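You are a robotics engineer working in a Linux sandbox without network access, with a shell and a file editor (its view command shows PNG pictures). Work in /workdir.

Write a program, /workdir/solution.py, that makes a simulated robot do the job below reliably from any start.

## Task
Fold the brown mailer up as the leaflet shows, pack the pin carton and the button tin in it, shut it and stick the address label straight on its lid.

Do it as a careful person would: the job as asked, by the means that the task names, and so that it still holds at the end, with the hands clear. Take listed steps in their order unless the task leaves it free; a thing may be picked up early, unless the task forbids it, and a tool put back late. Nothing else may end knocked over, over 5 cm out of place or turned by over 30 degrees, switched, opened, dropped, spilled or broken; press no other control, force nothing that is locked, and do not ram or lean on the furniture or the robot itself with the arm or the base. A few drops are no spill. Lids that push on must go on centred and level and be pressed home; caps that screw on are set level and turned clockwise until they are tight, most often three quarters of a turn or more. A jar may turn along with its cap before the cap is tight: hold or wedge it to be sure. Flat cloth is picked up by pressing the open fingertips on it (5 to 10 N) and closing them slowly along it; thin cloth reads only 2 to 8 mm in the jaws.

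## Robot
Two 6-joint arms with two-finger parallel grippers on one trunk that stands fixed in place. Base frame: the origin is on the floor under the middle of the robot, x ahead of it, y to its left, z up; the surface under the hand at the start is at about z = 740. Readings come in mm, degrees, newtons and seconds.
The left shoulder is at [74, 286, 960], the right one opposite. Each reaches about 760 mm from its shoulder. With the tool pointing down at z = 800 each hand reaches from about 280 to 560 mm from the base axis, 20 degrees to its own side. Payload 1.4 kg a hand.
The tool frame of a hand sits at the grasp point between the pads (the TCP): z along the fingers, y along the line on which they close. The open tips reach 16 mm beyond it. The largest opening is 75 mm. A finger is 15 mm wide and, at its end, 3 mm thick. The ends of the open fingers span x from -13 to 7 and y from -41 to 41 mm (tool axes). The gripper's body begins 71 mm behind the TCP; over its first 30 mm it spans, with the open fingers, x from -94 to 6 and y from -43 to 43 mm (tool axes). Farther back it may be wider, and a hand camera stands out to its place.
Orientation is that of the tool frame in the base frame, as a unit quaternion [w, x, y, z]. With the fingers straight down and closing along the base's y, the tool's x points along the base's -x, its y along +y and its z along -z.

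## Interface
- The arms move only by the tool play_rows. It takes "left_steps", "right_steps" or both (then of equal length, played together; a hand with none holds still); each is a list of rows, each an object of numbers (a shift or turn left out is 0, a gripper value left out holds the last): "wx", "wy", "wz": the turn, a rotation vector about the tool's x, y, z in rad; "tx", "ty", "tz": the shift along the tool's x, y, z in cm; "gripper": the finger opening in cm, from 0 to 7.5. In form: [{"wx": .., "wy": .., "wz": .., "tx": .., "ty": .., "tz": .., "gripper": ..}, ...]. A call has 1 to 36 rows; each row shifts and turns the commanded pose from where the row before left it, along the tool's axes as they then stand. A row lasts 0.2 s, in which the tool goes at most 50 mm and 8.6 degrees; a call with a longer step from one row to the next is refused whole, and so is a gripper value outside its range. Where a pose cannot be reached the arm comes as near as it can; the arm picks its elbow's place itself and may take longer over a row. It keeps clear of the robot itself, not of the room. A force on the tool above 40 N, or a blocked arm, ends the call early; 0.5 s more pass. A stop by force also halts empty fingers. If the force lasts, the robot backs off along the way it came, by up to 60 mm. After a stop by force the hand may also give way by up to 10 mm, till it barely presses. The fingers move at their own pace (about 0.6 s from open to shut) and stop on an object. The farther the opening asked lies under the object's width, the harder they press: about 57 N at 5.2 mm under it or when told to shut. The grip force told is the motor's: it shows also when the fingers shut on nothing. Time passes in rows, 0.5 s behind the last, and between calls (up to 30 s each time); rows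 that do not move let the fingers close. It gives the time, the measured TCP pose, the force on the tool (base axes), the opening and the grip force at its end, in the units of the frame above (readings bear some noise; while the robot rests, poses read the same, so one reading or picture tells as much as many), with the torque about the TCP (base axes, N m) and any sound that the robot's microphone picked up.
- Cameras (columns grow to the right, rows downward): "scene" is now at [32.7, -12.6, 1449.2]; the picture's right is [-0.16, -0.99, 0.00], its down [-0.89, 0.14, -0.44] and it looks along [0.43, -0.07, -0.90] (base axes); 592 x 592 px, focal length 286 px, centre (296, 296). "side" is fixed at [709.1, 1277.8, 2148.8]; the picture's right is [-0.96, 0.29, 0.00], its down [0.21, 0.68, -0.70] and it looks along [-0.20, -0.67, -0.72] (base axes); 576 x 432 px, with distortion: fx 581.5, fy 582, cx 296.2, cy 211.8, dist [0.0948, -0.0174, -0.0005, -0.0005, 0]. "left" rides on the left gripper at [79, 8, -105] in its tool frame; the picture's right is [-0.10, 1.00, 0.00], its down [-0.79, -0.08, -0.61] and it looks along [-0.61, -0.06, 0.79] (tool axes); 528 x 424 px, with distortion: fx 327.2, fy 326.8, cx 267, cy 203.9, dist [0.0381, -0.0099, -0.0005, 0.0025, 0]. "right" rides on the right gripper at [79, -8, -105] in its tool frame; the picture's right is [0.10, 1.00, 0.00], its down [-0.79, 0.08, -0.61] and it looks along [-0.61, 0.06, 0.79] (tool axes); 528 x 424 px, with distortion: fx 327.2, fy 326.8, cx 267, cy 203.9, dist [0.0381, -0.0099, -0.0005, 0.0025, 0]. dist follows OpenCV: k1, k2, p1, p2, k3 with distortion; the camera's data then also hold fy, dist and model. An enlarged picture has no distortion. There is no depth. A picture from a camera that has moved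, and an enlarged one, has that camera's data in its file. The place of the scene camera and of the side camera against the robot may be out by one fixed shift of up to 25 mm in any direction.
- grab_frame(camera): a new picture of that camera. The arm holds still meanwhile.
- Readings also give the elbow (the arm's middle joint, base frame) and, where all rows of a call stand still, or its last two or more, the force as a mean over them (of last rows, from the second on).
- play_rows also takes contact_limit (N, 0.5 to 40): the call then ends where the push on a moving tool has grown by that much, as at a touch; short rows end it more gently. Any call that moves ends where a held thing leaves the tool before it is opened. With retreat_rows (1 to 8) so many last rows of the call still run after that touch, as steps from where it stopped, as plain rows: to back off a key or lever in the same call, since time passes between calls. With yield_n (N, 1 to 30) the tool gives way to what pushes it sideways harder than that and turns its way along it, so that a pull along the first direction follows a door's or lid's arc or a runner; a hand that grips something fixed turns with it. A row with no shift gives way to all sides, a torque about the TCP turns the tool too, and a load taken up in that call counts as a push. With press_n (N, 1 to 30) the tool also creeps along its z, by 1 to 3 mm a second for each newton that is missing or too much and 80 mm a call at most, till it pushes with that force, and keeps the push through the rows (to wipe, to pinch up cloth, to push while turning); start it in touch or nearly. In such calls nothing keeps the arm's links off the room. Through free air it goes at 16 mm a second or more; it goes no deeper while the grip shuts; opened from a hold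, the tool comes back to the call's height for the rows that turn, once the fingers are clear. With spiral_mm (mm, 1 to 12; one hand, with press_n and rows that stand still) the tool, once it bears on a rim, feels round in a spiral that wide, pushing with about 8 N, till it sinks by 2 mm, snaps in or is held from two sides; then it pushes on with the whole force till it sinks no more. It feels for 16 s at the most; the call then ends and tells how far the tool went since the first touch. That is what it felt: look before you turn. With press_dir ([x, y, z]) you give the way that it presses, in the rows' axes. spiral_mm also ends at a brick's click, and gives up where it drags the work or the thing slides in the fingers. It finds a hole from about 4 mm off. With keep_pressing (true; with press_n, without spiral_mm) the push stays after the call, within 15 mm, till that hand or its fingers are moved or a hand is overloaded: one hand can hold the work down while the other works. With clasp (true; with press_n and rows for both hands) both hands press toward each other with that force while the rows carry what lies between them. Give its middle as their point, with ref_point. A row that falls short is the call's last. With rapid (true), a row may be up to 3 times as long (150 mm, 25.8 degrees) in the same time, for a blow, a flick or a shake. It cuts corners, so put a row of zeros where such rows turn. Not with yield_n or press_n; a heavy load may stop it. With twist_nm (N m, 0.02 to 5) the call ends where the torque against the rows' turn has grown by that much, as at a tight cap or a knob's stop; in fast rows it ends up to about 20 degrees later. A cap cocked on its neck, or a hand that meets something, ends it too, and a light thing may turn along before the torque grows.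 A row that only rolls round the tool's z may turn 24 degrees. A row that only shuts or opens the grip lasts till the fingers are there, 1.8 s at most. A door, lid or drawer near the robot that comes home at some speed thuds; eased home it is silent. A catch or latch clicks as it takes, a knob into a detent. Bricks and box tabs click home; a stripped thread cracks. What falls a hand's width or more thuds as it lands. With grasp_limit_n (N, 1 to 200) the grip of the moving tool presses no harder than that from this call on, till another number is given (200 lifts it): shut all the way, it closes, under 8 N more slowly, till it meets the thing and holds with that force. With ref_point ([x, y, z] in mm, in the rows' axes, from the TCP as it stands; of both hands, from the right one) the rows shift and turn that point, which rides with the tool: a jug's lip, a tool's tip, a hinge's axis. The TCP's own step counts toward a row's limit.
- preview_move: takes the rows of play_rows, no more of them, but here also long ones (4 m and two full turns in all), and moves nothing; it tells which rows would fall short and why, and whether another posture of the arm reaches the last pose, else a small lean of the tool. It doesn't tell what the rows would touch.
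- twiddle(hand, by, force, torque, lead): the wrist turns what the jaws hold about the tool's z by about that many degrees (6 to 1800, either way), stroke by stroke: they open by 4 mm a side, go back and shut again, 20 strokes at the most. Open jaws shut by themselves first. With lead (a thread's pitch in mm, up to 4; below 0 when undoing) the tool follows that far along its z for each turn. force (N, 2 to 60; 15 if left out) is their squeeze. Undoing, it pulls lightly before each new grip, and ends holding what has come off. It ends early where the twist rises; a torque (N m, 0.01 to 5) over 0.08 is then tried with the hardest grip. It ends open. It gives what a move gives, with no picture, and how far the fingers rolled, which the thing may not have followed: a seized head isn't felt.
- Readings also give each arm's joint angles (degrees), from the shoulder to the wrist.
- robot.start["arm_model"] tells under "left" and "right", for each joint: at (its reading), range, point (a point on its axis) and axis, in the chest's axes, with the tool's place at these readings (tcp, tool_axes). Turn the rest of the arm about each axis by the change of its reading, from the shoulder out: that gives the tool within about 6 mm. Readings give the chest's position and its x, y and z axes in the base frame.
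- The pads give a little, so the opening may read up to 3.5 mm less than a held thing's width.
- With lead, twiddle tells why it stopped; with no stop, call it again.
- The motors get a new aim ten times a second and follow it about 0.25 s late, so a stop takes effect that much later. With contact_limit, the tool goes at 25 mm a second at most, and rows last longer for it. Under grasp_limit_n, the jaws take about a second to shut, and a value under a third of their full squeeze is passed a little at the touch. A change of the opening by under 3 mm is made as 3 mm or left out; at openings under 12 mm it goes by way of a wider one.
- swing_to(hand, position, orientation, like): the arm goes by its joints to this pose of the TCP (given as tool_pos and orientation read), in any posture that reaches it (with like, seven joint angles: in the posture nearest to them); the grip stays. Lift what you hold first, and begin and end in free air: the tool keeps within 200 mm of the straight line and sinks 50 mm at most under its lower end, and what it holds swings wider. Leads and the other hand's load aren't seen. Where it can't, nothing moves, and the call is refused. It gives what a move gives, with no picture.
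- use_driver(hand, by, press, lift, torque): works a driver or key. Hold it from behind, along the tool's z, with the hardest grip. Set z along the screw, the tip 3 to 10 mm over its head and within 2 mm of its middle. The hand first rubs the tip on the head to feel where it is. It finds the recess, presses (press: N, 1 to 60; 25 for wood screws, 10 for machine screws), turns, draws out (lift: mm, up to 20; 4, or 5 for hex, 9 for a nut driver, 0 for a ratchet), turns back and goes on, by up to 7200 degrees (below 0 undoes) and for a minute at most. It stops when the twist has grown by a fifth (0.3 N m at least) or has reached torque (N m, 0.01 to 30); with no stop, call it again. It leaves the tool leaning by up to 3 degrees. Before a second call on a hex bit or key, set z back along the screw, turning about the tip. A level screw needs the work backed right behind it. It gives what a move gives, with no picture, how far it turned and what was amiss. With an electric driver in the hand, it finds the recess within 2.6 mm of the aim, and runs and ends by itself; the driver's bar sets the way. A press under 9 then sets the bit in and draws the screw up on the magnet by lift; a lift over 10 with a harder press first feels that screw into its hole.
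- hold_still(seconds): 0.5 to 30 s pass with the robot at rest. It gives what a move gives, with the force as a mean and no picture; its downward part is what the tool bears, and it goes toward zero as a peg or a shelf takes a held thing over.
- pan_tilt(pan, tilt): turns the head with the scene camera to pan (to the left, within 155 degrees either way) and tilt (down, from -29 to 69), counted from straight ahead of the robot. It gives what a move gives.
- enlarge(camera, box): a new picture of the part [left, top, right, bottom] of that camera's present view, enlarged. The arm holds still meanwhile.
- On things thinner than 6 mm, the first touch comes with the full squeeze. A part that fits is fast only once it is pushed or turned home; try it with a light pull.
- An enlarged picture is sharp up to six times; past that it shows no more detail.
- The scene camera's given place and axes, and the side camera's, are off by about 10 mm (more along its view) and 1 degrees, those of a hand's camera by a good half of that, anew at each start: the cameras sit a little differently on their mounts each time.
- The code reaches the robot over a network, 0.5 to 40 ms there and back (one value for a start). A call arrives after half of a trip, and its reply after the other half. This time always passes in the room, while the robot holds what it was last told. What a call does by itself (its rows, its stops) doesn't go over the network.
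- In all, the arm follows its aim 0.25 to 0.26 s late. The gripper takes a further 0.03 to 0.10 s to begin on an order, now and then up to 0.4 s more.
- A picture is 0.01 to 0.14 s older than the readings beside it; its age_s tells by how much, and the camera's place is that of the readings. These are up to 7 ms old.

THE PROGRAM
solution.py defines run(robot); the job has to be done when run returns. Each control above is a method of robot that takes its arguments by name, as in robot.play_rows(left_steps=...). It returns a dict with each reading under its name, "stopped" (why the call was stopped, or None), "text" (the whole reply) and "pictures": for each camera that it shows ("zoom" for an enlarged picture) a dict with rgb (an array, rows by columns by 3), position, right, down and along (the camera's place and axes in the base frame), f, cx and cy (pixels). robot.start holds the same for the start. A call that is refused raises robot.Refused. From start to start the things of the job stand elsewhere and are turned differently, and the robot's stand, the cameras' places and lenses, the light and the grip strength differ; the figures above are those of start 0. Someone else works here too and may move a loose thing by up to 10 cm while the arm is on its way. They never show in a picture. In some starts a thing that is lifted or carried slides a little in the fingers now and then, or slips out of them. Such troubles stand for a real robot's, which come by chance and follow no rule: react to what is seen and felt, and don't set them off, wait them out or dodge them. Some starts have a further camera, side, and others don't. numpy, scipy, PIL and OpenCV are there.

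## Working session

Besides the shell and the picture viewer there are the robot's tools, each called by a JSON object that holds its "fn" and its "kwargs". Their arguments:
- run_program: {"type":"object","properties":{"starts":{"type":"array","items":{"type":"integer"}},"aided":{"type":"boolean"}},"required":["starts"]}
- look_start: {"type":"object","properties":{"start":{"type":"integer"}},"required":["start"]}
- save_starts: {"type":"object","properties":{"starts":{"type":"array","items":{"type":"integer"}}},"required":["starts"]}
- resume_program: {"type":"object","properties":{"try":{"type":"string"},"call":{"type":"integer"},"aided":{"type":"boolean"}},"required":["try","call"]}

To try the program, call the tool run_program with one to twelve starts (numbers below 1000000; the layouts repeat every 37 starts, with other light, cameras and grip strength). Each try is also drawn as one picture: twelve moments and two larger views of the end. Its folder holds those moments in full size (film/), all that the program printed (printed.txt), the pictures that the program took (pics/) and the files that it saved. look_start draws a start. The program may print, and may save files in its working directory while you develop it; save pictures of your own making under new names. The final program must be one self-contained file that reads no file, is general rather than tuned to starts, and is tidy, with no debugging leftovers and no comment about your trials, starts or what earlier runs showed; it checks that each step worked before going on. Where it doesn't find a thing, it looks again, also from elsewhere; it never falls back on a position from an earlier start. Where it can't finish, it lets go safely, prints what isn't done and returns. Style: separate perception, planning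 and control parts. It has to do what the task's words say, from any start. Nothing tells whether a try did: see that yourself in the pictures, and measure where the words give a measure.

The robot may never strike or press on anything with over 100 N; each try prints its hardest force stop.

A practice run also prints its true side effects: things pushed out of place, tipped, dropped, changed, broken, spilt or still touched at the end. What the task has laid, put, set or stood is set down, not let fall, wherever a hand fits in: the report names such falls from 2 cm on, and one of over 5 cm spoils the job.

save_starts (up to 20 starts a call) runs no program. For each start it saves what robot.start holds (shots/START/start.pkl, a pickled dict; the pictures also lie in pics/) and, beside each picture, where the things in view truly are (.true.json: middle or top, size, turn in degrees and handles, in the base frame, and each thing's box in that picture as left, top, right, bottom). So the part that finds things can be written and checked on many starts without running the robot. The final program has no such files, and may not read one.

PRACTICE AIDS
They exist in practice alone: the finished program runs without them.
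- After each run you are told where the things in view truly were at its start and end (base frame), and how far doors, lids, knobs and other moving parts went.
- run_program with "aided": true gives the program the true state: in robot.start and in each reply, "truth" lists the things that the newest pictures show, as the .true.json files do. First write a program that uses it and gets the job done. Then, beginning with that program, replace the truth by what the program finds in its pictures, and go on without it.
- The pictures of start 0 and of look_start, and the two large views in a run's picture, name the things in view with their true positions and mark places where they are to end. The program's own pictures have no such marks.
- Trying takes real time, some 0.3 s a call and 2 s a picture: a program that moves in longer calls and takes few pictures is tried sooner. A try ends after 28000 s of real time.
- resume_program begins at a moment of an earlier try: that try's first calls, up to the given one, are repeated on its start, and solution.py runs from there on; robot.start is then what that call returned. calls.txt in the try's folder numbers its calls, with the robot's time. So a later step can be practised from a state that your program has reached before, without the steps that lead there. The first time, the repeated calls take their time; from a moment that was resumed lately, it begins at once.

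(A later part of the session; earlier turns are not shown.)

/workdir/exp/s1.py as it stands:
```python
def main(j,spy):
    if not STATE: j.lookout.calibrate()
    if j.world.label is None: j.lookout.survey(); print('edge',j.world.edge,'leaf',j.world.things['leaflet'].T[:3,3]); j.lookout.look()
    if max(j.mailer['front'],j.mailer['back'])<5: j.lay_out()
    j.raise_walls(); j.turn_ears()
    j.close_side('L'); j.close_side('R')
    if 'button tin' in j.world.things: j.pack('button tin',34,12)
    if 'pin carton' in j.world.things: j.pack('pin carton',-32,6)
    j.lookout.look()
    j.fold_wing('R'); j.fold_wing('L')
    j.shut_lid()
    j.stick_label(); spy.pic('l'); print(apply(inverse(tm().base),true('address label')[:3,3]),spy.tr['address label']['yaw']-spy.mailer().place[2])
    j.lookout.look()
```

```bash
cd /workdir && ls && wc -l src/*.py dev/*.py exp/s1.py && cat mk.sh && cat dev/maps.py
```

```text
__pycache__
dev
exp
mk.sh
old
pics
runs
shots
solution.py
src
start0
   328 src/a_geom.py
   157 src/b_model.py
   341 src/c_see.py
   399 src/d_plan.py
   494 src/e_strokes.py
   179 src/f_control.py
   200 src/g_hands.py
   177 src/h_job.py
    10 dev/ed.py
    47 dev/flat.py
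   116 dev/h.py
   114 dev/lib.py
    31 dev/maps.py
    15 dev/mont.py
    40 dev/off.py
    13 exp/s1.py
  2661 total
#!/bin/bash
# mk.sh exp/file [run call]
cd /workdir; cat src/*.py dev/h.py ${2:+runs/$2/ck$3.txt} $1 > solution.py; python3 -m py_compile solution.py
exec(open('/workdir/dev/lib.py').read())
W,P=offline(28); pl=[430,0,-90]
ears={n+l:72 for n in('front_ear','back_ear') for l in 'LR'}
hR=dict(outerR=90,topR=90,innerR=90,front_earR=90,back_earR=90); hL=dict(outerL=90,topL=90,innerL=90,front_earL=90,back_earL=90)
box=dict(front=90,back=90,**hR,**hL); wb=dict(box,wingL=92,wingR=92)
ST={'liftF':(dict(back=33),lambda m:(lifts(m,'front',[58,50]),None)),
'liftB':({},lambda m:(lifts(m,'back'),None)),
'pushB0':(dict(front=28,back=32),lambda m:wall_pushes(m,'back',100)),'pushB':(dict(front=88,back=53),lambda m:wall_pushes(m,'back',150)),
'pushF':(dict(front=28,back=53),lambda m:wall_pushes(m,'front',150)),
**{n:(dict(front=88,back=88),lambda m,n=n:ear_pushes(m.but(front_earR=-20,back_earR=-20 if n[0]=='b' else 75),n)) for n in ('back_earR','front_earR')},
'sideR':(dict(ears,front=88,back=88),lambda m:side_lifts(m,'R')),
'nudge':(dict(ears,front=88,back=80,outerR=47),lambda m:wall_pushes(m,'back',94)),
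'rollR':(dict(ears,front=88,back=88,outerR=47,innerR=4),lambda m:roll_overs(m,'R')),
'sideL':({**ears,**hR,'front':90,'back':90},lambda m:side_lifts(m,'L')),
'rollL':({**ears,**hR,'front':90,'back':90,'outerL':47,'innerL':4},lambda m:roll_overs(m,'L')),
'drop':(box,lambda m:(item_drops(m,item_grip(31),52,6,34),None)),
'wing1':(box,lambda m:(pinch_folds(m,'wingR',[104]),wall_holds(m,m))),
'wing2':(dict(box,wingR=55),lambda m:(wing_squeezes(m,'R'),wall_holds(m,m))),
'tuck1':(wb,tuck_folds),
'tuck2':(dict(wb,tuck=47),lambda m:top_pushes(m,'tuck',116,38)),
'lid1':(dict(wb,tuck=60),lambda m:top_pushes(m,'lid',58,84)),
'tuckin':(dict(wb,tuck=60,lid=27),tuck_ins),
}
def go(k):
    import io,contextlib
    f,w=ST[k]; W.mailer=m=Mailer(pl,**f); b=io.StringIO()
    with contextlib.redirect_stdout(b): pm(P,*w(m),xs=(360,400,440,480),tag=k)
    return b.getvalue()
if __name__=='__main__':
    from multiprocessing import Pool
    for o in Pool(2).imap(go,sys.argv[1:] or ST): print(o,end='')
```

```bash
cd /workdir && cat src/a_geom.py src/b_model.py
```

```text
import re
from collections import namedtuple
from functools import cached_property
from itertools import islice, product, takewhile

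import cv2
import numpy as np
from scipy.ndimage import map_coordinates
from scipy.optimize import least_squares
from scipy.sparse import coo_matrix
from scipy.sparse.csgraph import dijkstra
from scipy.spatial.transform import Rotation

HANDS = ("left", "right")
EX, EY, EZ = np.eye(3)


class Trouble(Exception):
    """A step could not be done."""


# =========================================================================== geometry

def rot(vector):
    """Rotation matrices of rotation vectors (rad)."""
    vector = np.asarray(vector, float)
    if vector.ndim == 1:
        return cv2.Rodrigues(vector)[0]
    return Rotation.from_rotvec(vector.reshape(-1, 3)).as_matrix().reshape(vector.shape + (3,))


def rotvec(matrix):
    return Rotation.from_matrix(matrix[:3, :3]).as_rotvec()


def turn(axis, degrees):
    return rot(np.radians(degrees)[..., None] * np.asarray(axis, float))


def frame(position=(0, 0, 0), rotation=np.eye(3)):
    T = np.zeros(np.broadcast_shapes(np.shape(position)[:-1], np.shape(rotation)[:-2]) + (4, 4))
    T[..., :3, :3], T[..., :3, 3], T[..., 3, 3] = rotation, position, 1
    return T


def small_frame(six):
    """Frame of a rotation vector followed by a shift."""
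    return frame(six[3:], rot(six[:3]))


def level_frame(place, z):
    """Frames of places (x, y, yaw) at a height."""
    place = np.asarray(place, float)
    return frame(place * [1, 1, 0] + z * EZ, turn(EZ, place[..., 2]))


def inverse(T):
    return frame(-T[:3, :3].T @ T[:3, 3], T[:3, :3].T)


def apply(T, points):
    return np.asarray(points, float) @ T[:3, :3].T + T[:3, 3]


def about(point, axis, degrees):
    """Frame that turns about a line."""
    R = turn(axis, degrees)
    return frame(point - R @ point, R)


def norm(v):
    return np.linalg.norm(v, axis=-1)


def unit(v):
    return v / np.maximum(norm(v)[..., None], 1e-12)


def sind(degrees):
    return np.sin(np.radians(degrees))


def cosd(degrees):
    return np.cos(np.radians(degrees))


def bearing(v):
    return np.degrees(np.arctan2(v[..., 1], v[..., 0]))


def wrap(degrees, period=360):
    return (degrees + period / 2) % period - period / 2


def leading(flags):
    """How many flags are true before the first false one."""
    return int(np.r_[flags, False].argmin())


def gap(A, B):
    """Distance (mm) and angle (degrees) between frames."""
    cosine = ((A[..., :3, :3] * B[..., :3, :3]).sum((-1, -2)) - 1) / 2
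    return norm(A[..., :3, 3] - B[..., :3, 3]), np.degrees(np.arccos(np.clip(cosine, -1, 1)))


def blend(A, B, share):
    share = np.asarray(share)[..., None]
    step = rotvec(A[:3, :3].T @ B[:3, :3])
    return frame(A[:3, 3] + share * (B[:3, 3] - A[:3, 3]), A[:3, :3] @ rot(step * share))


def between(A, B, mm, degrees):
    """Frames that lead from A to B in steps no longer than given."""
    far, angle = gap(A, B)
    count = int(max(1, np.ceil(far / mm), np.ceil(angle / degrees)))
    return blend(A, B, np.arange(1, count + 1) / count)


def rectangle(length, width):
    return np.array([[1, -1, 0], [1, 1, 0], [-1, 1, 0], [-1, -1, 0]]) * [length / 2, width / 2, 0]


def widened(points, mm):
    return (points[:, None] + mm * np.vstack([np.eye(3), -np.eye(3)])).reshape(-1, 3)


def along_outline(outline, spacing, trim=0):
    """Points along an anticlockwise outline, and the outward normal at each."""
    points, normals = [], []
    for a, b in zip(outline, np.roll(outline, -1, 0)):
        length = norm(b - a)
        count = int(np.ceil((length - 2 * trim) / spacing))
        for i in range(count):
            points.append(a + unit(b - a) * (trim + (i + 0.5) * (length - 2 * trim) / count))
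            normals.append(np.cross(unit(b - a), EZ))
    return np.array(points), np.array(normals)


def bounds(outline):
    """Planes of the sides of a convex anticlockwise outline, and last its own plane."""
    normals = np.cross(unit(np.roll(outline, -1, 0) - outline), EZ)
    return np.vstack([np.c_[normals, -(normals * outline).sum(1)], [0, 0, 1, 0]])


def outside(planes, thickness, points):
    """How far points lie outside one or several slabs with such bounds."""
    flat = np.reshape(points, (-1, 3))
    values = (planes.reshape(-1, 4) @ np.c_[flat, np.ones(len(flat))].T).reshape(planes.shape[:-1] + np.shape(points)[:-1])
    beside, above = values[:-1].max(0), abs(values[-1]) - thickness / 2
    return np.hypot(np.maximum(beside, 0), np.maximum(above, 0)) + np.minimum(np.maximum(beside, above), 0)


class Prism:
    """A convex anticlockwise outline with a thickness, placed by a frame at its middle plane."""

    def __init__(self, T, outline, thickness):
        self.T, self.outline, self.thickness = T, outline, thickness
        self.planes = bounds(outline) @ inverse(T)

    def at(self, T):
        return Prism(T, self.outline, self.thickness)

    def distance(self, points):
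        return outside(self.planes, self.thickness, points)


# =========================================================================== the robot

JOINTS = [0, 1, 3, 4, 5, 6]
LOW, HIGH = np.radians([[-148, -88, 2, -88, 2, -118], [173, 118, 175, 88, 178, 118]])
SHOULDER = np.array([60, -300, 960.0])
UPPER_ARM, FOREARM, CRANK = 264.0, np.hypot(245, 60), np.arctan2(60, 245)
BODY = [Prism(frame([40, 0, 819]), rectangle(244, 800), 86), Prism(frame([-40, 0, 1200]), rectangle(100, 90), 700)]
TIP = np.array([0, 0, 16.0])


def attitude(heading, pitch=0, roll=0):
    """Tool rotation: fingers down with the body towards heading, tipped forward, rolled about the heading."""
    return turn(EZ, heading) @ turn(EX, roll) @ turn(EY, -pitch) @ np.diag([-1.0, 1, -1])


def tool_at(point, rotation, tip=TIP):
    """Tool frame that puts a point of the tool at a point."""
    return frame(point - rotation @ tip, rotation)


def looking_at(point, rotation, distance):
    """Tool frame in which the hand's camera sees a point from a distance, clear of the fingers."""
    return tool_at(point, rotation, np.array([80 - distance * sind(23), 0, distance * cosd(23) - 105]))


def tool_frame(reply, hand):
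    w, x, y, z = reply[hand + "_orientation"]
    return frame(reply[hand + "_tool_pos"], Rotation.from_quat([x, y, z, w]).as_matrix())


def camera_frame(picture):
    axes = np.c_[picture["right"], picture["down"], picture["along"]]
    return frame(picture["position"], Rotation.from_matrix(axes).as_matrix())


def linkage(q, side):
    """Tool frames of joint angles, and a point on and the direction of each joint's axis."""
    q1, q2, q3, q4, q5, q6 = np.moveaxis(q, -1, 0)[..., None]
    out, across = np.cos(q1) * EX + np.sin(q1) * EY, np.cos(q1) * EY - np.sin(q1) * EX

    def leaning(angle):
        return np.cos(angle) * EZ + np.sin(angle) * out

    shoulder = SHOULDER + 20 * out
    elbow = shoulder + UPPER_ARM * leaning(q2)
    cuff = elbow + FOREARM * leaning(q2 + q3 - CRANK)
    ahead, below = leaning(q2 + q3 + q4), leaning(q2 + q3 + q4 + np.pi / 2)
    wrist = cuff + 74 * ahead
    z = np.sin(q5) * ahead + np.cos(q5) * across
    x = np.cos(q6) * below + np.sin(q6) * np.cross(z, below)
    mirror = np.array([1, -side, 1.0])
    T = frame((wrist + 166.3 * z + 44 * x) * mirror,
              np.stack([x * mirror, np.cross(z * mirror, x * mirror), z * mirror], -1))
    points = np.stack([SHOULDER + 0 * out, shoulder, elbow, cuff, wrist - 39.5 * below, wrist + 35.3 * z], -2)
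    axes = np.stack([EZ + 0 * out, across, across, across, below, z], -2)
    return T, points * mirror, axes * mirror * -side


def joint_angles(T, side):
    """Joint angles of tool frames, and how many degrees they keep from the arm's limits."""
    mirror = np.array([1, -side, 1.0])
    x, z = T[..., :3, 0] * mirror, T[..., :3, 2] * mirror
    wrist = T[..., :3, 3] * mirror - 166.3 * z - 44 * x - SHOULDER
    q1 = np.arctan2(wrist[..., 1], wrist[..., 0])
    c, s = np.cos(q1), np.sin(q1)
    dip = np.arctan2(-z[..., 2], z[..., 0] * c + z[..., 1] * s)
    q5 = np.arccos(np.clip(z[..., 1] * c - z[..., 0] * s, -1, 1))
    below = -np.stack([np.sin(dip) * c, np.sin(dip) * s, np.cos(dip)], -1)
    q6 = np.arctan2((np.cross(z, below) * x).sum(-1), (below * x).sum(-1))
    out, up = norm(wrist[..., :2]) - 20 - 74 * np.cos(dip), wrist[..., 2] + 74 * np.sin(dip)
    bend = np.arccos(np.clip((out ** 2 + up ** 2 - UPPER_ARM ** 2 - FOREARM ** 2) / (2 * UPPER_ARM * FOREARM), -1, 1))
    q2 = np.arctan2(out, up) - np.arctan2(FOREARM * np.sin(bend), UPPER_ARM + FOREARM * np.cos(bend))
    q = np.stack([q1, q2, bend + CRANK, dip - q2 - bend - CRANK + np.pi / 2, q5, q6], -1)
    return q, np.degrees(np.minimum(np.minimum(q - LOW, HIGH - q).min(-1), bend - 0.3))


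class Arm:
    """One arm: where its tool truly is for given joint readings, as far as that has been measured."""

    PLAY = np.radians([0.09, 0.07, 0.02, 0.03, 0.08, 0.08])
    FLEX = np.radians([0, 0.081, -0.022, 0.313, 0.176, 0])
    WRIST_PLAY = np.radians([0, 0, 0, 0.15, 0, 0])
    GAIN = np.radians([0.12, -0.28, 0.07, 0.1, -0.21, 0.03])
    MIDDLE = np.radians([40, 35, 75, 60, 90, 0])
    LEAN = about(1000 * EZ, EY, -0.8)
    WEIGHTS = np.triu(np.ones((6, 5)), -1) * np.array([1.47, 0.98, 0.47, 0.4, 0.7]) * 9.81e-3

    # Balls (x, y, z, radius) in the tool frame that stand for one shut finger and for the rest of the hand.
    FINGER = np.array([(x, radius, z, radius) for z, radius, back, count in
                       ((14, 2, -6, 2), (4, 3, -14, 3), (-7, 4, -23, 3), (-20, 6.5, -33, 3), (-36, 10, -45, 3),
                        (-56, 14, -58, 3)) for x in np.linspace(back, 7 - radius, count)])
    PALM = np.array([(x, y, -80, 11) for x in (-85, -58, -30, -3) for y in (-34, 0, 34)]
                    + [(-44, 0, -125, 36), (15, 0, -122, 12), (45, 0, -118, 12), (84, 0, -112, 25)], float)
    RADII = np.r_[FINGER[:, 3].repeat(2), PALM[:, 3], 36, 42, 50, 45, 50, 50, 50, 50, 50, 45]
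    FINGERS, BEHIND_FINGERS, HAND, UPPER, WHOLE = np.s_[:34, 34:, :50, 56:, :]
    FEW = [0, 34, 36, 43, 45, 49, 51, 52]
    PARTS = np.s_[0:34:2, 1:34:2, 34:47, 47:50, 50:52, 52:57, 56:]  # fingers, palm, camera, wrist, forearm, upper arm

    def __init__(self, start, hand):
        self.hand = hand
        self.side = 1 if hand == "left" else -1
        self.shoulder = SHOULDER * [1, -self.side, 1]
        self.offsets, self.mount_error, self.shift = np.zeros(6), np.zeros(6), np.zeros(3)
        self.mount = inverse(tool_frame(start, hand)) @ camera_frame(start["pictures"][hand])
        self.q = joint_angles(tool_frame(start, hand), self.side)[0]
        self.aim = self.q.copy()
        self.way = np.zeros(6)
        self.opening = start[hand + "_gripper_width"]

    def strain(self, q):
        """How far the joints lie from their readings through the gears' error and the arm's weight."""
        T, points, axes = linkage(q, self.side)
        hand = (T @ [-40, 0, -90, 1])[..., None, :3]
        centres = np.concatenate([(points[..., 1:4, :] + points[..., 2:5, :]) / 2, points[..., 5:, :], hand], -2)
        levers = self.WEIGHTS @ centres - self.WEIGHTS.sum(1)[:, None] * points
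        load = levers[..., 0] * axes[..., 1] - levers[..., 1] * axes[..., 0]
        return self.FLEX * load + self.WRIST_PLAY * np.tanh(load / 0.05) + self.GAIN * (q - self.MIDDLE)

    def pose_at(self, q, way=0):
        true = q + self.strain(q) - self.PLAY * way + self.offsets
        return frame(self.shift) @ self.LEAN @ linkage(true, self.side)[0]

    def camera_at(self, q, way=0):
        return self.pose_at(q, way) @ self.mount @ small_frame(self.mount_error)

    @property
    def pose(self):
        return self.pose_at(self.q, self.way)

    @property
    def aimed(self):
        return self.pose_at(self.aim)

    @property
    def standing(self):
        return self.balls(self.aim, self.opening)[0]

    def reach(self, goals, exact=True):
        """Joint readings at which the tool is truly at the goals, and the degrees left to the arm's limits."""
        q = joint_angles(inverse(frame(self.shift) @ self.LEAN) @ goals, self.side)[0]
        straight = q[..., 2] - CRANK - 0.3
        q = q - self.offsets
        if exact:
            q = q - self.strain(q)
        return q, np.degrees(np.minimum(np.minimum(q - LOW, HIGH - q).min(-1), straight))

    @classmethod
    def hand_balls(cls, T, opening):
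        finger = cls.FINGER[:, :3] + np.broadcast_to(opening, len(T))[:, None, None] / 2 * EY
        palm = np.broadcast_to(cls.PALM[:, :3], (len(T), len(cls.PALM), 3))
        fingers = np.stack([finger, finger * [1, -1, 1]], 2).reshape(len(T), -1, 3)
        return np.concatenate([fingers, palm], 1) @ T[:, :3, :3].transpose(0, 2, 1) + T[:, None, :3, 3]

    def balls(self, q, opening):
        """Centres of the balls of RADII for rows of joint readings."""
        T, points, axes = linkage(np.atleast_2d(q) + self.offsets, self.side)
        shoulder, elbow, cuff, outward = points[:, 1], points[:, 2], points[:, 3], self.side * axes[:, 4]
        wrist, motor = points[:, 4] - 39.5 * outward, points[:, 4] + 26 * outward
        links = [wrist, motor] + [cuff + (elbow - cuff) * i / 4 for i in range(5)]
        links += [elbow + (shoulder - elbow) * i / 3 for i in (1, 2, 3)]
        balls = np.concatenate([self.hand_balls(T, opening), np.stack(links, 1)], 1)
        return apply(frame(self.shift) @ self.LEAN, balls)


# =========================================================================== the things of the job

TABLE = 740.0
TABLE_FRICTION = 0.62
CARD = 2.8
CREASE_SPRING = 0.0115  # N mm for each degree and each mm of a crease's length
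ITEM_HEIGHT = 17.0
ITEMS = {"pin carton": (90, 52), "button tin": (80, 50)}
LABEL = (60, 85)
FEEDER_HEIGHT = 75.0


def mirrored(half):
    return half + [(-x, y) for x, y in reversed(half)]


def blank_panels():
    """The flat blank, x to its right and y to its back: name -> (parent, point on the crease, outward, outline)."""
    panels = {
        "base": (None, (0, 0), (0, 1), mirrored([(93.3, -54), (93.3, 54)])),
        "front": ("base", (0, -54), (0, -1),
                  mirrored([(3, -101), (8, -104), (11, -111.6), (89.9, -111.6), (89.9, -54)])),
        "back": ("base", (0, 54), (0, 1), mirrored([(89.9, 54), (89.9, 112)])),
        "lid": ("back", (0, 112), (0, 1), mirrored([(82.3, 112), (82.3, 216.6)])),
        "tuck": ("lid", (0, 216.6), (0, 1),
                 mirrored([(77.5, 216.6), (77.5, 247), (75.7, 256), (70.5, 263.5), (63, 267.5), (55, 268.7)])),
    }
    ear = [(89.9, 57.6), (137, 57.6), (140.3, 61), (140.3, 95), (115, 108.7), (89.9, 110.2)]
    for letter, s in (("R", 1), ("L", -1)):
        sided = {
            "outer": ("base", (93.3, 0), [(93.3, -55.6), (151.2, -55.6), (151.2, 55.6), (93.3, 55.6)]),
            "top": ("outer" + letter, (151.2, 0), [(151.2, -51.5), (158.1, -51.3), (158.1, 51.3), (151.2, 51.5)]),
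            "inner": ("top" + letter, (158.1, 0), [(158.1, -51.3), (215.2, -49), (215.2, 49), (158.1, 51.3)]),
            "back_ear": ("back", (89.9, 83), ear),
            "front_ear": ("front", (89.9, -83), [(x, -y) for x, y in reversed(ear)]),
            "wing": ("lid", (82.3, 164), [(82.3, 115.5), (92, 117.1), (100, 121.1), (108, 127.3), (118, 138.6),
                                          (131.4, 158), (131.4, 193.3), (82.3, 210.6)]),
        }
        for name, (parent, (x, y), outline) in sided.items():
            panels[name + letter] = (parent, (s * x, y), (s, 0), [(s * a, b) for a, b in outline][::s])
    return {name: (parent, np.r_[point, 0.0], np.r_[outward, 0.0], np.c_[outline, np.zeros(len(outline))])
            for name, (parent, point, outward, outline) in panels.items()}


PANELS = blank_panels()
HULLS = {name: outline[cv2.convexHull(outline[:, :2].astype(np.float32), returnPoints=False).ravel()]
         for name, (_, _, _, outline) in PANELS.items()}
BOUNDS = np.stack([np.pad(bounds(hull), ((12 - len(hull), 0), (0, 0)), "edge") for hull in HULLS.values()], 1)


def among(names):
    """For each panel, whether it is one of the names."""
    return np.array([name in names for name in PANELS])


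def hanging_on(name):
    """A panel and all that turn with it."""
    return [name] + [each for child in PANELS if PANELS[child][0] == name for each in hanging_on(child)]


def crease_length(name):
    _, _, outward, outline = PANELS[name]
    return np.ptp(outline @ np.cross(outward, EZ))


def side_panels(letter):
    return [name + letter for name in ("outer", "top", "inner", "front_ear", "back_ear")]


class Mailer:
    """Where the mailer lies (x, y, yaw) and how far each crease is folded (degrees).

    Beside the creases, heel is how far the base is tipped to its right, and rear how far to its back.
    """

    def __init__(self, place, **folds):
        self.place = np.array(place, float)
        self.folds = {**dict.fromkeys([*PANELS, "heel", "rear"], 0.0), **folds}
        self.base = level_frame(self.place, TABLE + CARD / 2)
        self.known = {"base": about(93.3 * np.sign(self["heel"]) * EX, EY, self["heel"]) @ about(54 * EY, -EX, self["rear"])}

    def __getitem__(self, name):
        return self.folds[name]

    def but(self, place=None, **folds):
        return Mailer(self.place if place is None else place, **{**self.folds, **folds})

    def towards(self, other, count):
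        """Shapes that lead in equal steps to another one."""
        return [self.but(**{name: self[name] + (other[name] - self[name]) * (i + 1) / count for name in self.folds})
                for i in range(count)]

    def slope(self, name):
        """Degrees between a panel and the table."""
        return np.degrees(np.arccos(np.clip(self.folded(name)[2, 2], -1, 1)))

    def folded(self, name):
        """Frame that takes a panel's points from the flat blank to where they are against the base."""
        if name not in self.known:
            parent, point, outward, _ = PANELS[name]
            self.known[name] = self.folded(parent) @ about(point, [outward[1], -outward[0], 0], self[name])
        return self.known[name]

    def crease(self, name):
        """Frame on a panel's crease, against the base: x along it, y where the panel lies unfolded, z inward."""
        parent, point, outward, _ = PANELS[name]
        return self.folded(parent) @ frame(point, np.c_[[outward[1], -outward[0], 0], outward, EZ])

    @cached_property
    def frames(self):
        return np.array([self.folded(name) for name in PANELS])

    @cached_property
    def planes(self):
        return np.einsum("kpi,pij->kpj", BOUNDS, np.linalg.inv(self.frames))

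    @cached_property
    def own_corners(self):
        return np.vstack([apply(self.folded(name), hull) for name, hull in HULLS.items()])

    @property
    def corners(self):
        return apply(self.base, self.own_corners)

    @cached_property
    def flat(self):
        """For each panel, whether it lies on the table."""
        return np.array([abs(hull @ T[2, :3] + T[2, 3]).max() < 8 for T, hull in zip(self.frames, HULLS.values())])

    def distances(self, points):
        """For each panel, how far points that are given against the base lie from it."""
        return outside(self.planes, CARD, points)

    def distance(self, points):
        return self.distances(apply(inverse(self.base), points)).min(0)

    def side_is_home(self, letter):
        return self["outer" + letter] > 80 and self["top" + letter] + self["inner" + letter] > 168

    def holds(self, item):
        corners = apply(inverse(self.base) @ item.T, item.outline)
        return (np.abs(corners) < [90, 58, 45]).all()


class World:
    """What is known of the table and of the things on it."""

    def __init__(self):
        self.mailer = self.label = None
        self.things = {"leaflet": Prism(frame([800, 0, 890]), rectangle(340, 900), 300)}
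        self.edge = np.array([1, 0, -330.0])

    def on_table(self, points):
        """How far points lie behind the table's near edge."""
        return points[..., :2] @ self.edge[:2] + self.edge[2]
```

```bash
cd /workdir && cat src/d_plan.py
```

```text
# =========================================================================== planning: room and reach

Step = namedtuple("Step", "pose opening pace wait squeeze force foot exact shape",
                  defaults=(15, 0, 200, None, TIP, False, None))
Step.__doc__ = """A tool pose, reached at pace (mm a row) and kept for wait (s).

The tool exerts force with its point foot; shape is the mailer as it then is.
"""
Plan = namedtuple("Plan", "arm stroke helper hold")
Option = namedtuple("Option", "arm stroke balls score")
Lead = namedtuple("Lead", "arm spot poses balls merit")


class Stroke:
    """What one hand does, against the mailer's base: it comes to the first step, works, and leaves."""

    def __init__(self, work, leave, footing=(), touches=(), merit=0):
        self.work, self.leave, self.touches, self.merit = work, leave, touches, merit
        self.steps = work + leave
        self.footing = np.reshape(footing, (-1, 3))
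        self.poses = np.array([step.pose for step in self.steps])
        self.openings = np.array([step.opening for step in self.steps], float)
        self.forces = np.array([0 if step.force is None else norm(step.force) for step in self.steps])

    @cached_property
    def swept(self):
        """Points above the table through which the mailer's corners go."""
        corners = np.reshape([step.shape.own_corners for step in self.work if step.shape], (-1, 3))
        return corners[corners[:, 2] > 20]

    def room(self, balls, mailer):
        """Least room between an arm's balls at each step and those panels that they are not to touch."""
        shapes, least, touched = [step.shape or mailer for step in self.steps], 500, among(self.touches)
        for shape in set(shapes):
            room = shape.distances(balls[[each is shape for each in shapes]]) - Arm.RADII[:balls.shape[1]]
            room[touched | shape.flat, :, Arm.FINGERS] = least
            least = min(least, room.min())
        return least


def roomy(strokes, mailer, least=2):
    """Those strokes in which the hand keeps clear of the mailer; more room is a merit."""
    kept = []
    for stroke in strokes:
        room = stroke.room(Arm.hand_balls(stroke.poses, stroke.openings), mailer)
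        if room >= least:
            stroke.merit += 2 * min(room, 10) + min(room, 22)
            kept.append(stroke)
    return kept


def clearance(balls, solids):
    """For each row of an arm's balls, the room between them and the nearest solid."""
    return np.min([(solid.distance(balls) - Arm.RADII).min(1) for solid in solids], 0)


def apart(balls, others, part=Arm.WHOLE):
    """For each row of an arm's balls, the room between them and the other arm."""
    balls, others, radii = balls[..., part, :], others[..., part, :], Arm.RADII[part]
    squares = (balls ** 2).sum(-1)[..., None] + (others ** 2).sum(-1)[..., None, :] - 2 * balls @ others.swapaxes(-1, -2)
    return (np.sqrt(np.abs(squares)) - radii[:, None] - radii).min((-1, -2))


def height(balls, part):
    return (balls[:, part, 2] - Arm.RADII[part]).min(1) - TABLE


def sweep(arm, start, end, mm=40, degrees=7):
    """Rows of a straight move in joint space."""
    T = linkage(np.linspace(start, end, 21), arm.side)[0]
    far, angle = gap(T[:-1], T[1:])
    count = int(max(1, np.ceil(20 * max(far.max() / mm, angle.max() / degrees))))
    return np.linspace(start, end, count + 1)[1:]


class Planner:
    """Chooses hands, strokes, ways through free air, and places for the mailer."""

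    HANDY = np.array([430, 0, -90])  # the place of the mailer that suits both hands best

    def __init__(self, world, arms):
        self.world, self.arms = world, arms
        self.random = np.random.default_rng(0)
        self.whim = 0  # how much merit may be given up for doing a thing in another way

    def other(self, arm):
        return next(each for each in self.arms if each is not arm)

    def room(self, balls, spare=(), force=0):
        """Room of an arm's balls from the robot's body, from the arm itself and from the things beside the mailer.

        For each newton of force the arm is aimed a millimetre off, and the robot keeps that aim clear of its body.
        """
        things = [solid for name, solid in self.world.things.items() if name not in spare]
        own = norm(balls[:, Arm.HAND, None] - balls[:, None, Arm.UPPER]) - Arm.RADII[Arm.HAND, None] - 66
        return np.min([clearance(balls, things) - 6, clearance(balls, BODY) - 3 - force, own.min((1, 2))], 0)

    def path(self, arm, goal, opening, load=None):
        """Rows that take an arm through free air to the joint readings goal; load holds points of what it carries."""
        others, mailer = self.other(arm).standing, self.world.mailer

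        def room(rows):
            balls = arm.balls(rows, opening)
            rooms = [self.room(balls), apart(balls, others) - 10, height(balls, Arm.WHOLE)]
            if mailer:
                rooms.append(clearance(balls, [mailer]))
            if load is not None:
                carried = np.array([apply(T, load) for T in arm.pose_at(rows)])
                rooms += [solid.distance(carried).min(1) for solid in (mailer, *self.world.things.values())]
            return np.array(rooms), balls[:, 0]

        ends, tips = room(np.array([arm.aim, goal]))

        def free(a, b):
            rows = sweep(arm, a, b, 15, 5)
            left, tip = room(rows)
            needed = np.minimum(25, (ends[:, None] - 3 + 0.1 * norm(tip[:, None] - tips)).min(2))
            return (left >= needed).all()

        if free(arm.aim, goal):
            return sweep(arm, arm.aim, goal)
        nodes = np.vstack([arm.aim, goal, self.stations(arm, goal)])
        lengths = norm((nodes[:, None] - nodes) * [3, 3, 3, 1.5, 1.5, 1]) + 0.2
        checked = set()
        for _ in range(1500):
            cost, before = dijkstra(lengths, indices=1, return_predecessors=True)
            if not np.isfinite(cost[0]):
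                break
            route = [0]
            while route[-1] != 1:
                route.append(before[route[-1]])
            for a, b in zip(route, route[1:]):
                if (a, b) not in checked and not free(nodes[a], nodes[b]):
                    lengths[a, b] = lengths[b, a] = 0
                    break
                checked.add((a, b))
            else:
                return np.vstack([sweep(arm, nodes[a], nodes[b]) for a, b in zip(route, route[1:])])
        raise Trouble(f"no free way for the {arm.hand} arm")

    def stations(self, arm, goal):
        """Postures by way of which an arm may go to goal."""
        ends = arm.pose_at(np.array([arm.aim, goal]))
        poses = [frame(up * EZ) @ T @ frame(-back * EZ) for T in ends
                 for up, back in ((40, 0), (100, 0), (180, 0), (0, 50), (0, 110), (70, 70))]
        for share in self.random.uniform(0, 1, 50):
            T = arm.pose_at(arm.aim + share * (goal - arm.aim))
            poses.append(frame(self.random.uniform([-130, -150, 0], [100, 150, 220])) @ T)
        rows, slack = arm.reach(np.array(poses))
        return np.vstack([rows[slack > 3], self.parked(arm)])

    @staticmethod
    def parked(arm):
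        return arm.reach(frame([250, 440 * arm.side, 1010], attitude(15 * arm.side)))[0]

    def outlooks(self, arm, point, attitudes, distances):
        """Those postures in free air from which an arm's camera sees a point, and the way from the point to the camera."""
        poses = np.array([looking_at(point, R, distance) for R in attitudes for distance in distances])
        rows, slack = arm.reach(poses)
        balls, mailer = arm.balls(rows, 75), self.world.mailer
        room = np.minimum(self.room(balls), height(balls, Arm.WHOLE) - 70)
        if mailer:
            room = np.minimum(room, clearance(balls, [mailer]))
        free = (slack > 5) & (room > 35)
        if not free.any():
            raise Trouble(f"the {arm.hand} camera cannot be brought to look")
        return rows[free], (poses[free] @ arm.mount)[:, :3, 3] - point

    def vantage(self, arm, aside=0):
        """The posture in which an arm's camera overlooks the mailer from the arm's own side."""
        corners = self.world.mailer.corners if self.world.mailer else np.array([[450, 0, TABLE]])
        middle = (corners.min(0) + corners.max(0)) / 2 - np.ptp(corners[:, 2]) / 8 * EZ
        attitudes = [attitude(-arm.side * heading, pitch) for heading in range(0, 111, 10) for pitch in range(5, 46, 5)]
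        rows, ways = self.outlooks(arm, middle, attitudes, (360, 410, 460, 510))
        return rows[norm(ways - turn(EZ, -arm.side * (65 + aside)) @ [-330, 0, 350]).argmin()]

    def close_looks(self, arm, point, distances):
        """Postures from which an arm's camera sees a point, and for each how many degrees it looks off the vertical."""
        attitudes = [attitude(bearing(point - arm.shoulder) + heading, pitch, roll)
                     for heading, pitch, roll in product(range(-100, 101, 20), range(-36, 37, 12), range(-30, 31, 15))]
        rows, ways = self.outlooks(arm, point, attitudes, distances)
        return rows, np.degrees(np.arccos(unit(ways)[:, 2]))

    def looks_down(self, arm, point, distances):
        """Two unlike postures from which an arm's camera sees a point from nearly straight above."""
        rows, slants = self.close_looks(arm, point, distances)
        first = rows[(slants + 4 * norm(rows - arm.aim)).argmin()]
        return first, rows[(slants - 12 * norm(rows - first)).argmin()]

    def round_trip(self, arm, point, count):
        """Postures as unlike each other as may be, from which an arm's camera sees a point."""
        rows, slants = self.close_looks(arm, point, (280, 380))
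        chosen, rows = [rows[slants.argmin()]], rows[slants < 56]
        while len(chosen) < count:
            chosen.append(rows[norm(rows[:, None] - chosen).min(1).argmax()])
        trip, chosen = [chosen[0]], chosen[1:] + [self.vantage(arm)]
        while chosen:
            trip.append(chosen.pop(norm(chosen - trip[-1]).argmin()))
        return trip

    @staticmethod
    def slack(arm, stroke, bases):
        """Degrees that an arm keeps from its limits in a stroke, for each frame of the mailer's base."""
        rows, slack = arm.reach(bases[:, None] @ stroke.poses, exact=False)
        jumps = np.abs(np.diff(rows, axis=1)).max((1, 2)) > 1.3
        return np.where(jumps, -1, slack.min(1))

    def try_stroke(self, arm, stroke, base, margin, spare=()):
        """The arm's balls through a stroke, or None if it would run into something."""
        if (self.world.on_table(apply(base, stroke.footing)) < 8 + margin).any():
            return None
        solids = BODY + [solid for name, solid in self.world.things.items() if name not in ITEMS]
        if any((solid.distance(apply(base, stroke.swept)) < 10).any() for solid in solids):
            return None
        balls = arm.balls(arm.reach(base @ stroke.poses, exact=False)[0], stroke.openings)
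        if self.room(balls, spare, stroke.forces).min() < 6 + margin or height(balls, Arm.BEHIND_FINGERS).min() < 3:
            return None
        if height(balls, Arm.WHOLE).min() < -5:
            return None
        return balls if stroke.room(apply(inverse(base), balls), self.world.mailer) >= 1 else None

    def choose(self, strokes, holds, bases, margin=0, spare=(), arms=None):
        """The first of the bases at which one of the strokes can be done, and the best plan for it there.

        The other hand does one of the holds meanwhile, unless that is None.
        """
        def ranked(options, arms=None):
            pairs = list(product(arms or self.arms, options))
            slack = np.array([self.slack(arm, stroke, bases) for arm, stroke in pairs]).reshape(-1, len(bases))
            merit = np.array([stroke.merit + self.random.uniform(0, self.whim) for _, stroke in pairs])[:, None]
            return pairs, np.where(slack > 2.5 + margin / 4, np.minimum(slack, 20) + merit, -np.inf)

        def fitting(pairs, scores, base):
            for i in np.argsort(-scores)[:np.isfinite(scores).sum()]:
                balls = self.try_stroke(*pairs[i], base, margin, spare)
                if balls is not None:
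                    yield Option(*pairs[i], balls, scores[i])

        if not strokes or holds == []:
            return None, None
        pairs, scores = ranked(strokes, arms)
        indices = np.flatnonzero(np.isfinite(scores).any(0))
        bases, scores = bases[indices], scores[:, indices]
        helping, help_scores = ranked(holds) if holds and len(bases) else (None, None)
        for k, base in enumerate(bases):
            workers = list(islice(fitting(pairs, scores[:, k], base), 24 if holds else 1))
            if workers and not holds:
                return indices[k], Plan(workers[0].arm, workers[0].stroke, None, None)
            plan = workers and self.team(workers, list(fitting(helping, help_scores[:, k], base)), 18 + margin / 2)
            if plan:
                return indices[k], plan
        return None, None

    @staticmethod
    def team(workers, helpers, least):
        """The best plan in which a working and a holding arm keep at least so far apart."""
        best, most = None, -np.inf
        held = np.reshape([each.balls[len(each.stroke.work) - 1] for each in helpers], (-1, 1, len(Arm.RADII), 3))
        for worker in workers:
            others = np.flatnonzero([each.arm is not worker.arm for each in helpers])
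            for i, rough in zip(others, apart(worker.balls[::2], held[others], Arm.FEW).min(1)):
                score = worker.score + helpers[i].score
                if rough > least and score + min(rough, 40) > most:
                    room = apart(worker.balls, held[i]).min()
                    if room > least and score + min(room, 40) > most:
                        best, most = Plan(*worker[:2], *helpers[i][:2]), score + min(room, 40)
        return best

    def here(self, strokes, holds=None, **options):
        return self.choose(strokes, holds, self.world.mailer.base[None], **options)[1]

    def slides(self):
        """Places to which the mailer can be slid, what it costs to get there, and the place before each."""
        mailer = self.world.mailer
        axes = [np.arange(250, 620, 20), np.arange(-320, 380, 20), np.arange(0, 360, 10.0)]
        places = np.stack(np.meshgrid(*axes, indexing="ij"), -1)
        index = np.arange(places.size // 3).reshape(places.shape[:3])
        places = places.reshape(-1, 3)
        start = (norm((places - mailer.place)[:, :2]) + abs(wrap(places[:, 2] - mailer.place[2]))).argmin()

        cell, corner = 4, np.array([-100, -800, 0])
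        floor = np.stack(np.meshgrid(np.arange(300), np.arange(400), 0, indexing="ij"), -1)[:, :, 0] * cell + corner
        floor = floor + (TABLE + 5) * EZ
        free = np.min([solid.distance(floor) for solid in self.world.things.values()] + [norm(floor[..., :2]) - 60], 0)
        rim = np.vstack([apply(mailer.folded(name), np.vstack([hull, along_outline(hull, 30, 10)[0]]))
                         for name, hull in HULLS.items()])
        turned = rim @ turn(EZ, axes[2]).transpose(0, 2, 1)
        spots = (places[::len(axes[2]), None, None, :2] + turned[..., :2]).reshape(len(places), -1, 2)
        cells = np.clip(np.round((spots - corner[:2]) / cell).astype(int), 0, [299, 399])
        room = free[cells[..., 0], cells[..., 1]].min(1)
        room = np.minimum(room, np.where(rim[:, 2] > 25, spots[..., 0] - 165, 500).min(1))
        support = np.minimum(self.world.on_table(places), self.world.on_table(spots.mean(1))) - 35
        room = np.minimum(room, support)
        toll = 1 + (np.maximum(30 - room, 0) / 8) ** 2 + 20 * np.maximum(4 - room, 0)

        sources, targets, costs = [], [], []
        for dx, dy, dyaw in product((-1, 0, 1), repeat=3):
            a = index[max(0, -dx):len(axes[0]) - max(0, dx), max(0, -dy):len(axes[1]) - max(0, dy)].ravel()
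            b = np.roll(index, (-dx, -dy, -dyaw), (0, 1, 2)).ravel()[a]
            sources.append(a), targets.append(b)
            costs.append(norm(np.array([20 * dx, 20 * dy, 20 * dyaw])) * (toll[a] + toll[b]) / 2)
        graph = coo_matrix((np.concatenate(costs), (np.concatenate(sources), np.concatenate(targets))))
        cost, before = dijkstra(graph.tocsr(), indices=start, return_predecessors=True)
        corners = level_frame(places, 0)[:, :2] @ np.c_[HULLS["base"], np.ones(4)].T
        steady = self.world.on_table(corners.transpose(0, 2, 1)).min(1) > 0
        return places, np.where(steady & (room > 10), cost, np.inf), before

    def route(self, strokes, holds=None, **options):
        """Places through which the mailer is slid to where one of the strokes can be done."""
        places, cost, before = self.slides()
        cost = cost + 2 * np.hypot(norm(places[:, :2] - self.HANDY[:2]), 6 * wrap(places[:, 2] - self.HANDY[2]))
        order = np.argsort(cost)[:min(3000, np.isfinite(cost).sum())]
        for margin, first in product((12, 4), range(0, len(order), 200)):
            chunk = order[first:first + 200]
            found, _ = self.choose(strokes, holds, level_frame(places[chunk], TABLE + CARD / 2), margin, **options)
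            if found is not None:
                nodes = [chunk[found]]
                while before[nodes[-1]] >= 0:
                    nodes.append(before[nodes[-1]])
                route = np.vstack([self.world.mailer.place, places[nodes[-2::-1] or nodes]])
                route[:, 2] = np.unwrap(route[:, 2], period=360)
                route[1:-1] = (route[:-2] + 2 * route[1:-1] + route[2:]) / 4
                return route
        return None

    def leads(self, arm, bases):
        """Ways in which a hand's shut fingertips can stay on a spot of the mailer while that goes through some frames."""
        (mailer, spots), leads, back = firm_spots(self.world.mailer), [], np.linalg.inv(bases)[:, None]
        rolls = (0,) if len(spots) > 10 else (0, -22, 22)
        for spot, aside, pitch, roll in product(spots, (0, -35, 35, -70, 70), (14, 32), rolls):
            points = bases[:, :3] @ np.r_[spot, 1]
            poses = tool_at(points, attitude(bearing(points - arm.shoulder) + aside, pitch, roll), lowest_corner(pitch))
            count = leading(self.world.on_table(points) > 20)
            for above in (frame(9 * EZ) @ poses, hovering(poses)):
                rows, slack = arm.reach(above, exact=False)
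                count = min(count, leading(slack > 6))
                if count > 1:
                    balls = arm.balls(rows[:count], 0)
                    against = (back[:count, :, :3, :3] @ balls[..., None])[..., 0] + back[:count, :, :3, 3]
                    count = leading((self.room(balls, force=13) > 8) & ((mailer.distances(against) - Arm.RADII).min((0, 2)) > 5))
            if count > 1:
                balls = arm.balls(arm.reach(poses[:count], exact=False)[0], 0)
                leads.append(Lead(arm, spot, poses[:count], balls, self.random.uniform(0, self.whim / 5)))
        return leads

    def tow(self, route):
        """How one hand leads the mailer by a side wall as far as it can along a route, and where that ends."""
        bases, best, score = level_frame(route, TABLE + CARD / 2), (None, None), 2
        for arm, grip in product(self.arms, side_grips(self.world.mailer)):
            slack = self.slack(arm, grip, bases)
            count = leading([self.try_stroke(arm, grip, base, 0) is not None for base in bases[:leading(slack > 3)]])
            if count > 1 and count + min(slack[:count].min(), 20) / 40 > score:
                score = count + min(slack[:count].min(), 20) / 40
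                best = Plan(arm, towing(grip, inverse(bases[0]) @ bases[:count]), None, None), route[count - 1]
        return best

    def drag(self, route):
        """How both hands slide the mailer as far as they can along a route, as a stroke for each, and where that ends."""
        def worth(pair, count):
            return count + min(norm(pair[0].spot - pair[1].spot), 300) / 80 + pair[0].merit + pair[1].merit

        bases, best, score = level_frame(route, TABLE + CARD / 2), None, 0
        pairs = [(pair, min(len(lead.poses) for lead in pair)) for pair in product(*(self.leads(arm, bases) for arm in self.arms))
                 if norm(pair[0].spot - pair[1].spot) > 115]
        for pair, most in sorted(pairs, key=lambda each: -worth(*each)):
            if worth(pair, most) + 0.5 <= score:
                break
            room = apart(pair[0].balls[:most], pair[1].balls[:most])
            count = leading(room > 25)
            if count > 1 and worth(pair, count) + min(room[:count].min() / 200, 0.5) > score:
                best, score = (pair, count), worth(pair, count) + min(room[:count].min() / 200, 0.5)
        if best is None:
            raise Trouble("the mailer cannot be slid")
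        pair, count = best
        return {lead.arm: dragging(inverse(bases[0]) @ lead.poses[:count]) for lead in pair}, route[count - 1]

    def fetch(self, name):
        """A plan that slides an item to where it is easier to pick up, and the shift that it makes."""
        world, item = self.world, self.world.things[name]
        rim = apply(item.T, np.vstack([item.outline, along_outline(item.outline, 20)[0]]))

        def room(shift):
            points = rim + shift
            rooms = [solid.distance(points).min() for each, solid in world.things.items() if each != name]
            return min(rooms + [world.mailer.distance(points).min(), world.on_table(points.mean(0)) - 10])

        def cost(shift):
            far = norm((item.T[:3, 3] + shift - self.arms[0].shoulder)[:2])
            return abs(far - 390) + 0.3 * norm(shift) + 2 * max(0, 50 - room(shift))

        shifts = [length * turn(EZ, angle)[:, 0] for length in (40, 80, 120, 160) for angle in range(0, 360, 20)]
        for shift in sorted(shifts, key=cost):
            if all(room(shift * share) > min(12, room(0 * shift) - 1) for share in np.linspace(0.1, 1, 10)):
                plan = self.here(item_slides(world.mailer, item, shift), spare=[name])
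                if plan:
                    return plan, shift
        raise Trouble(f"the {name} is out of reach")
```

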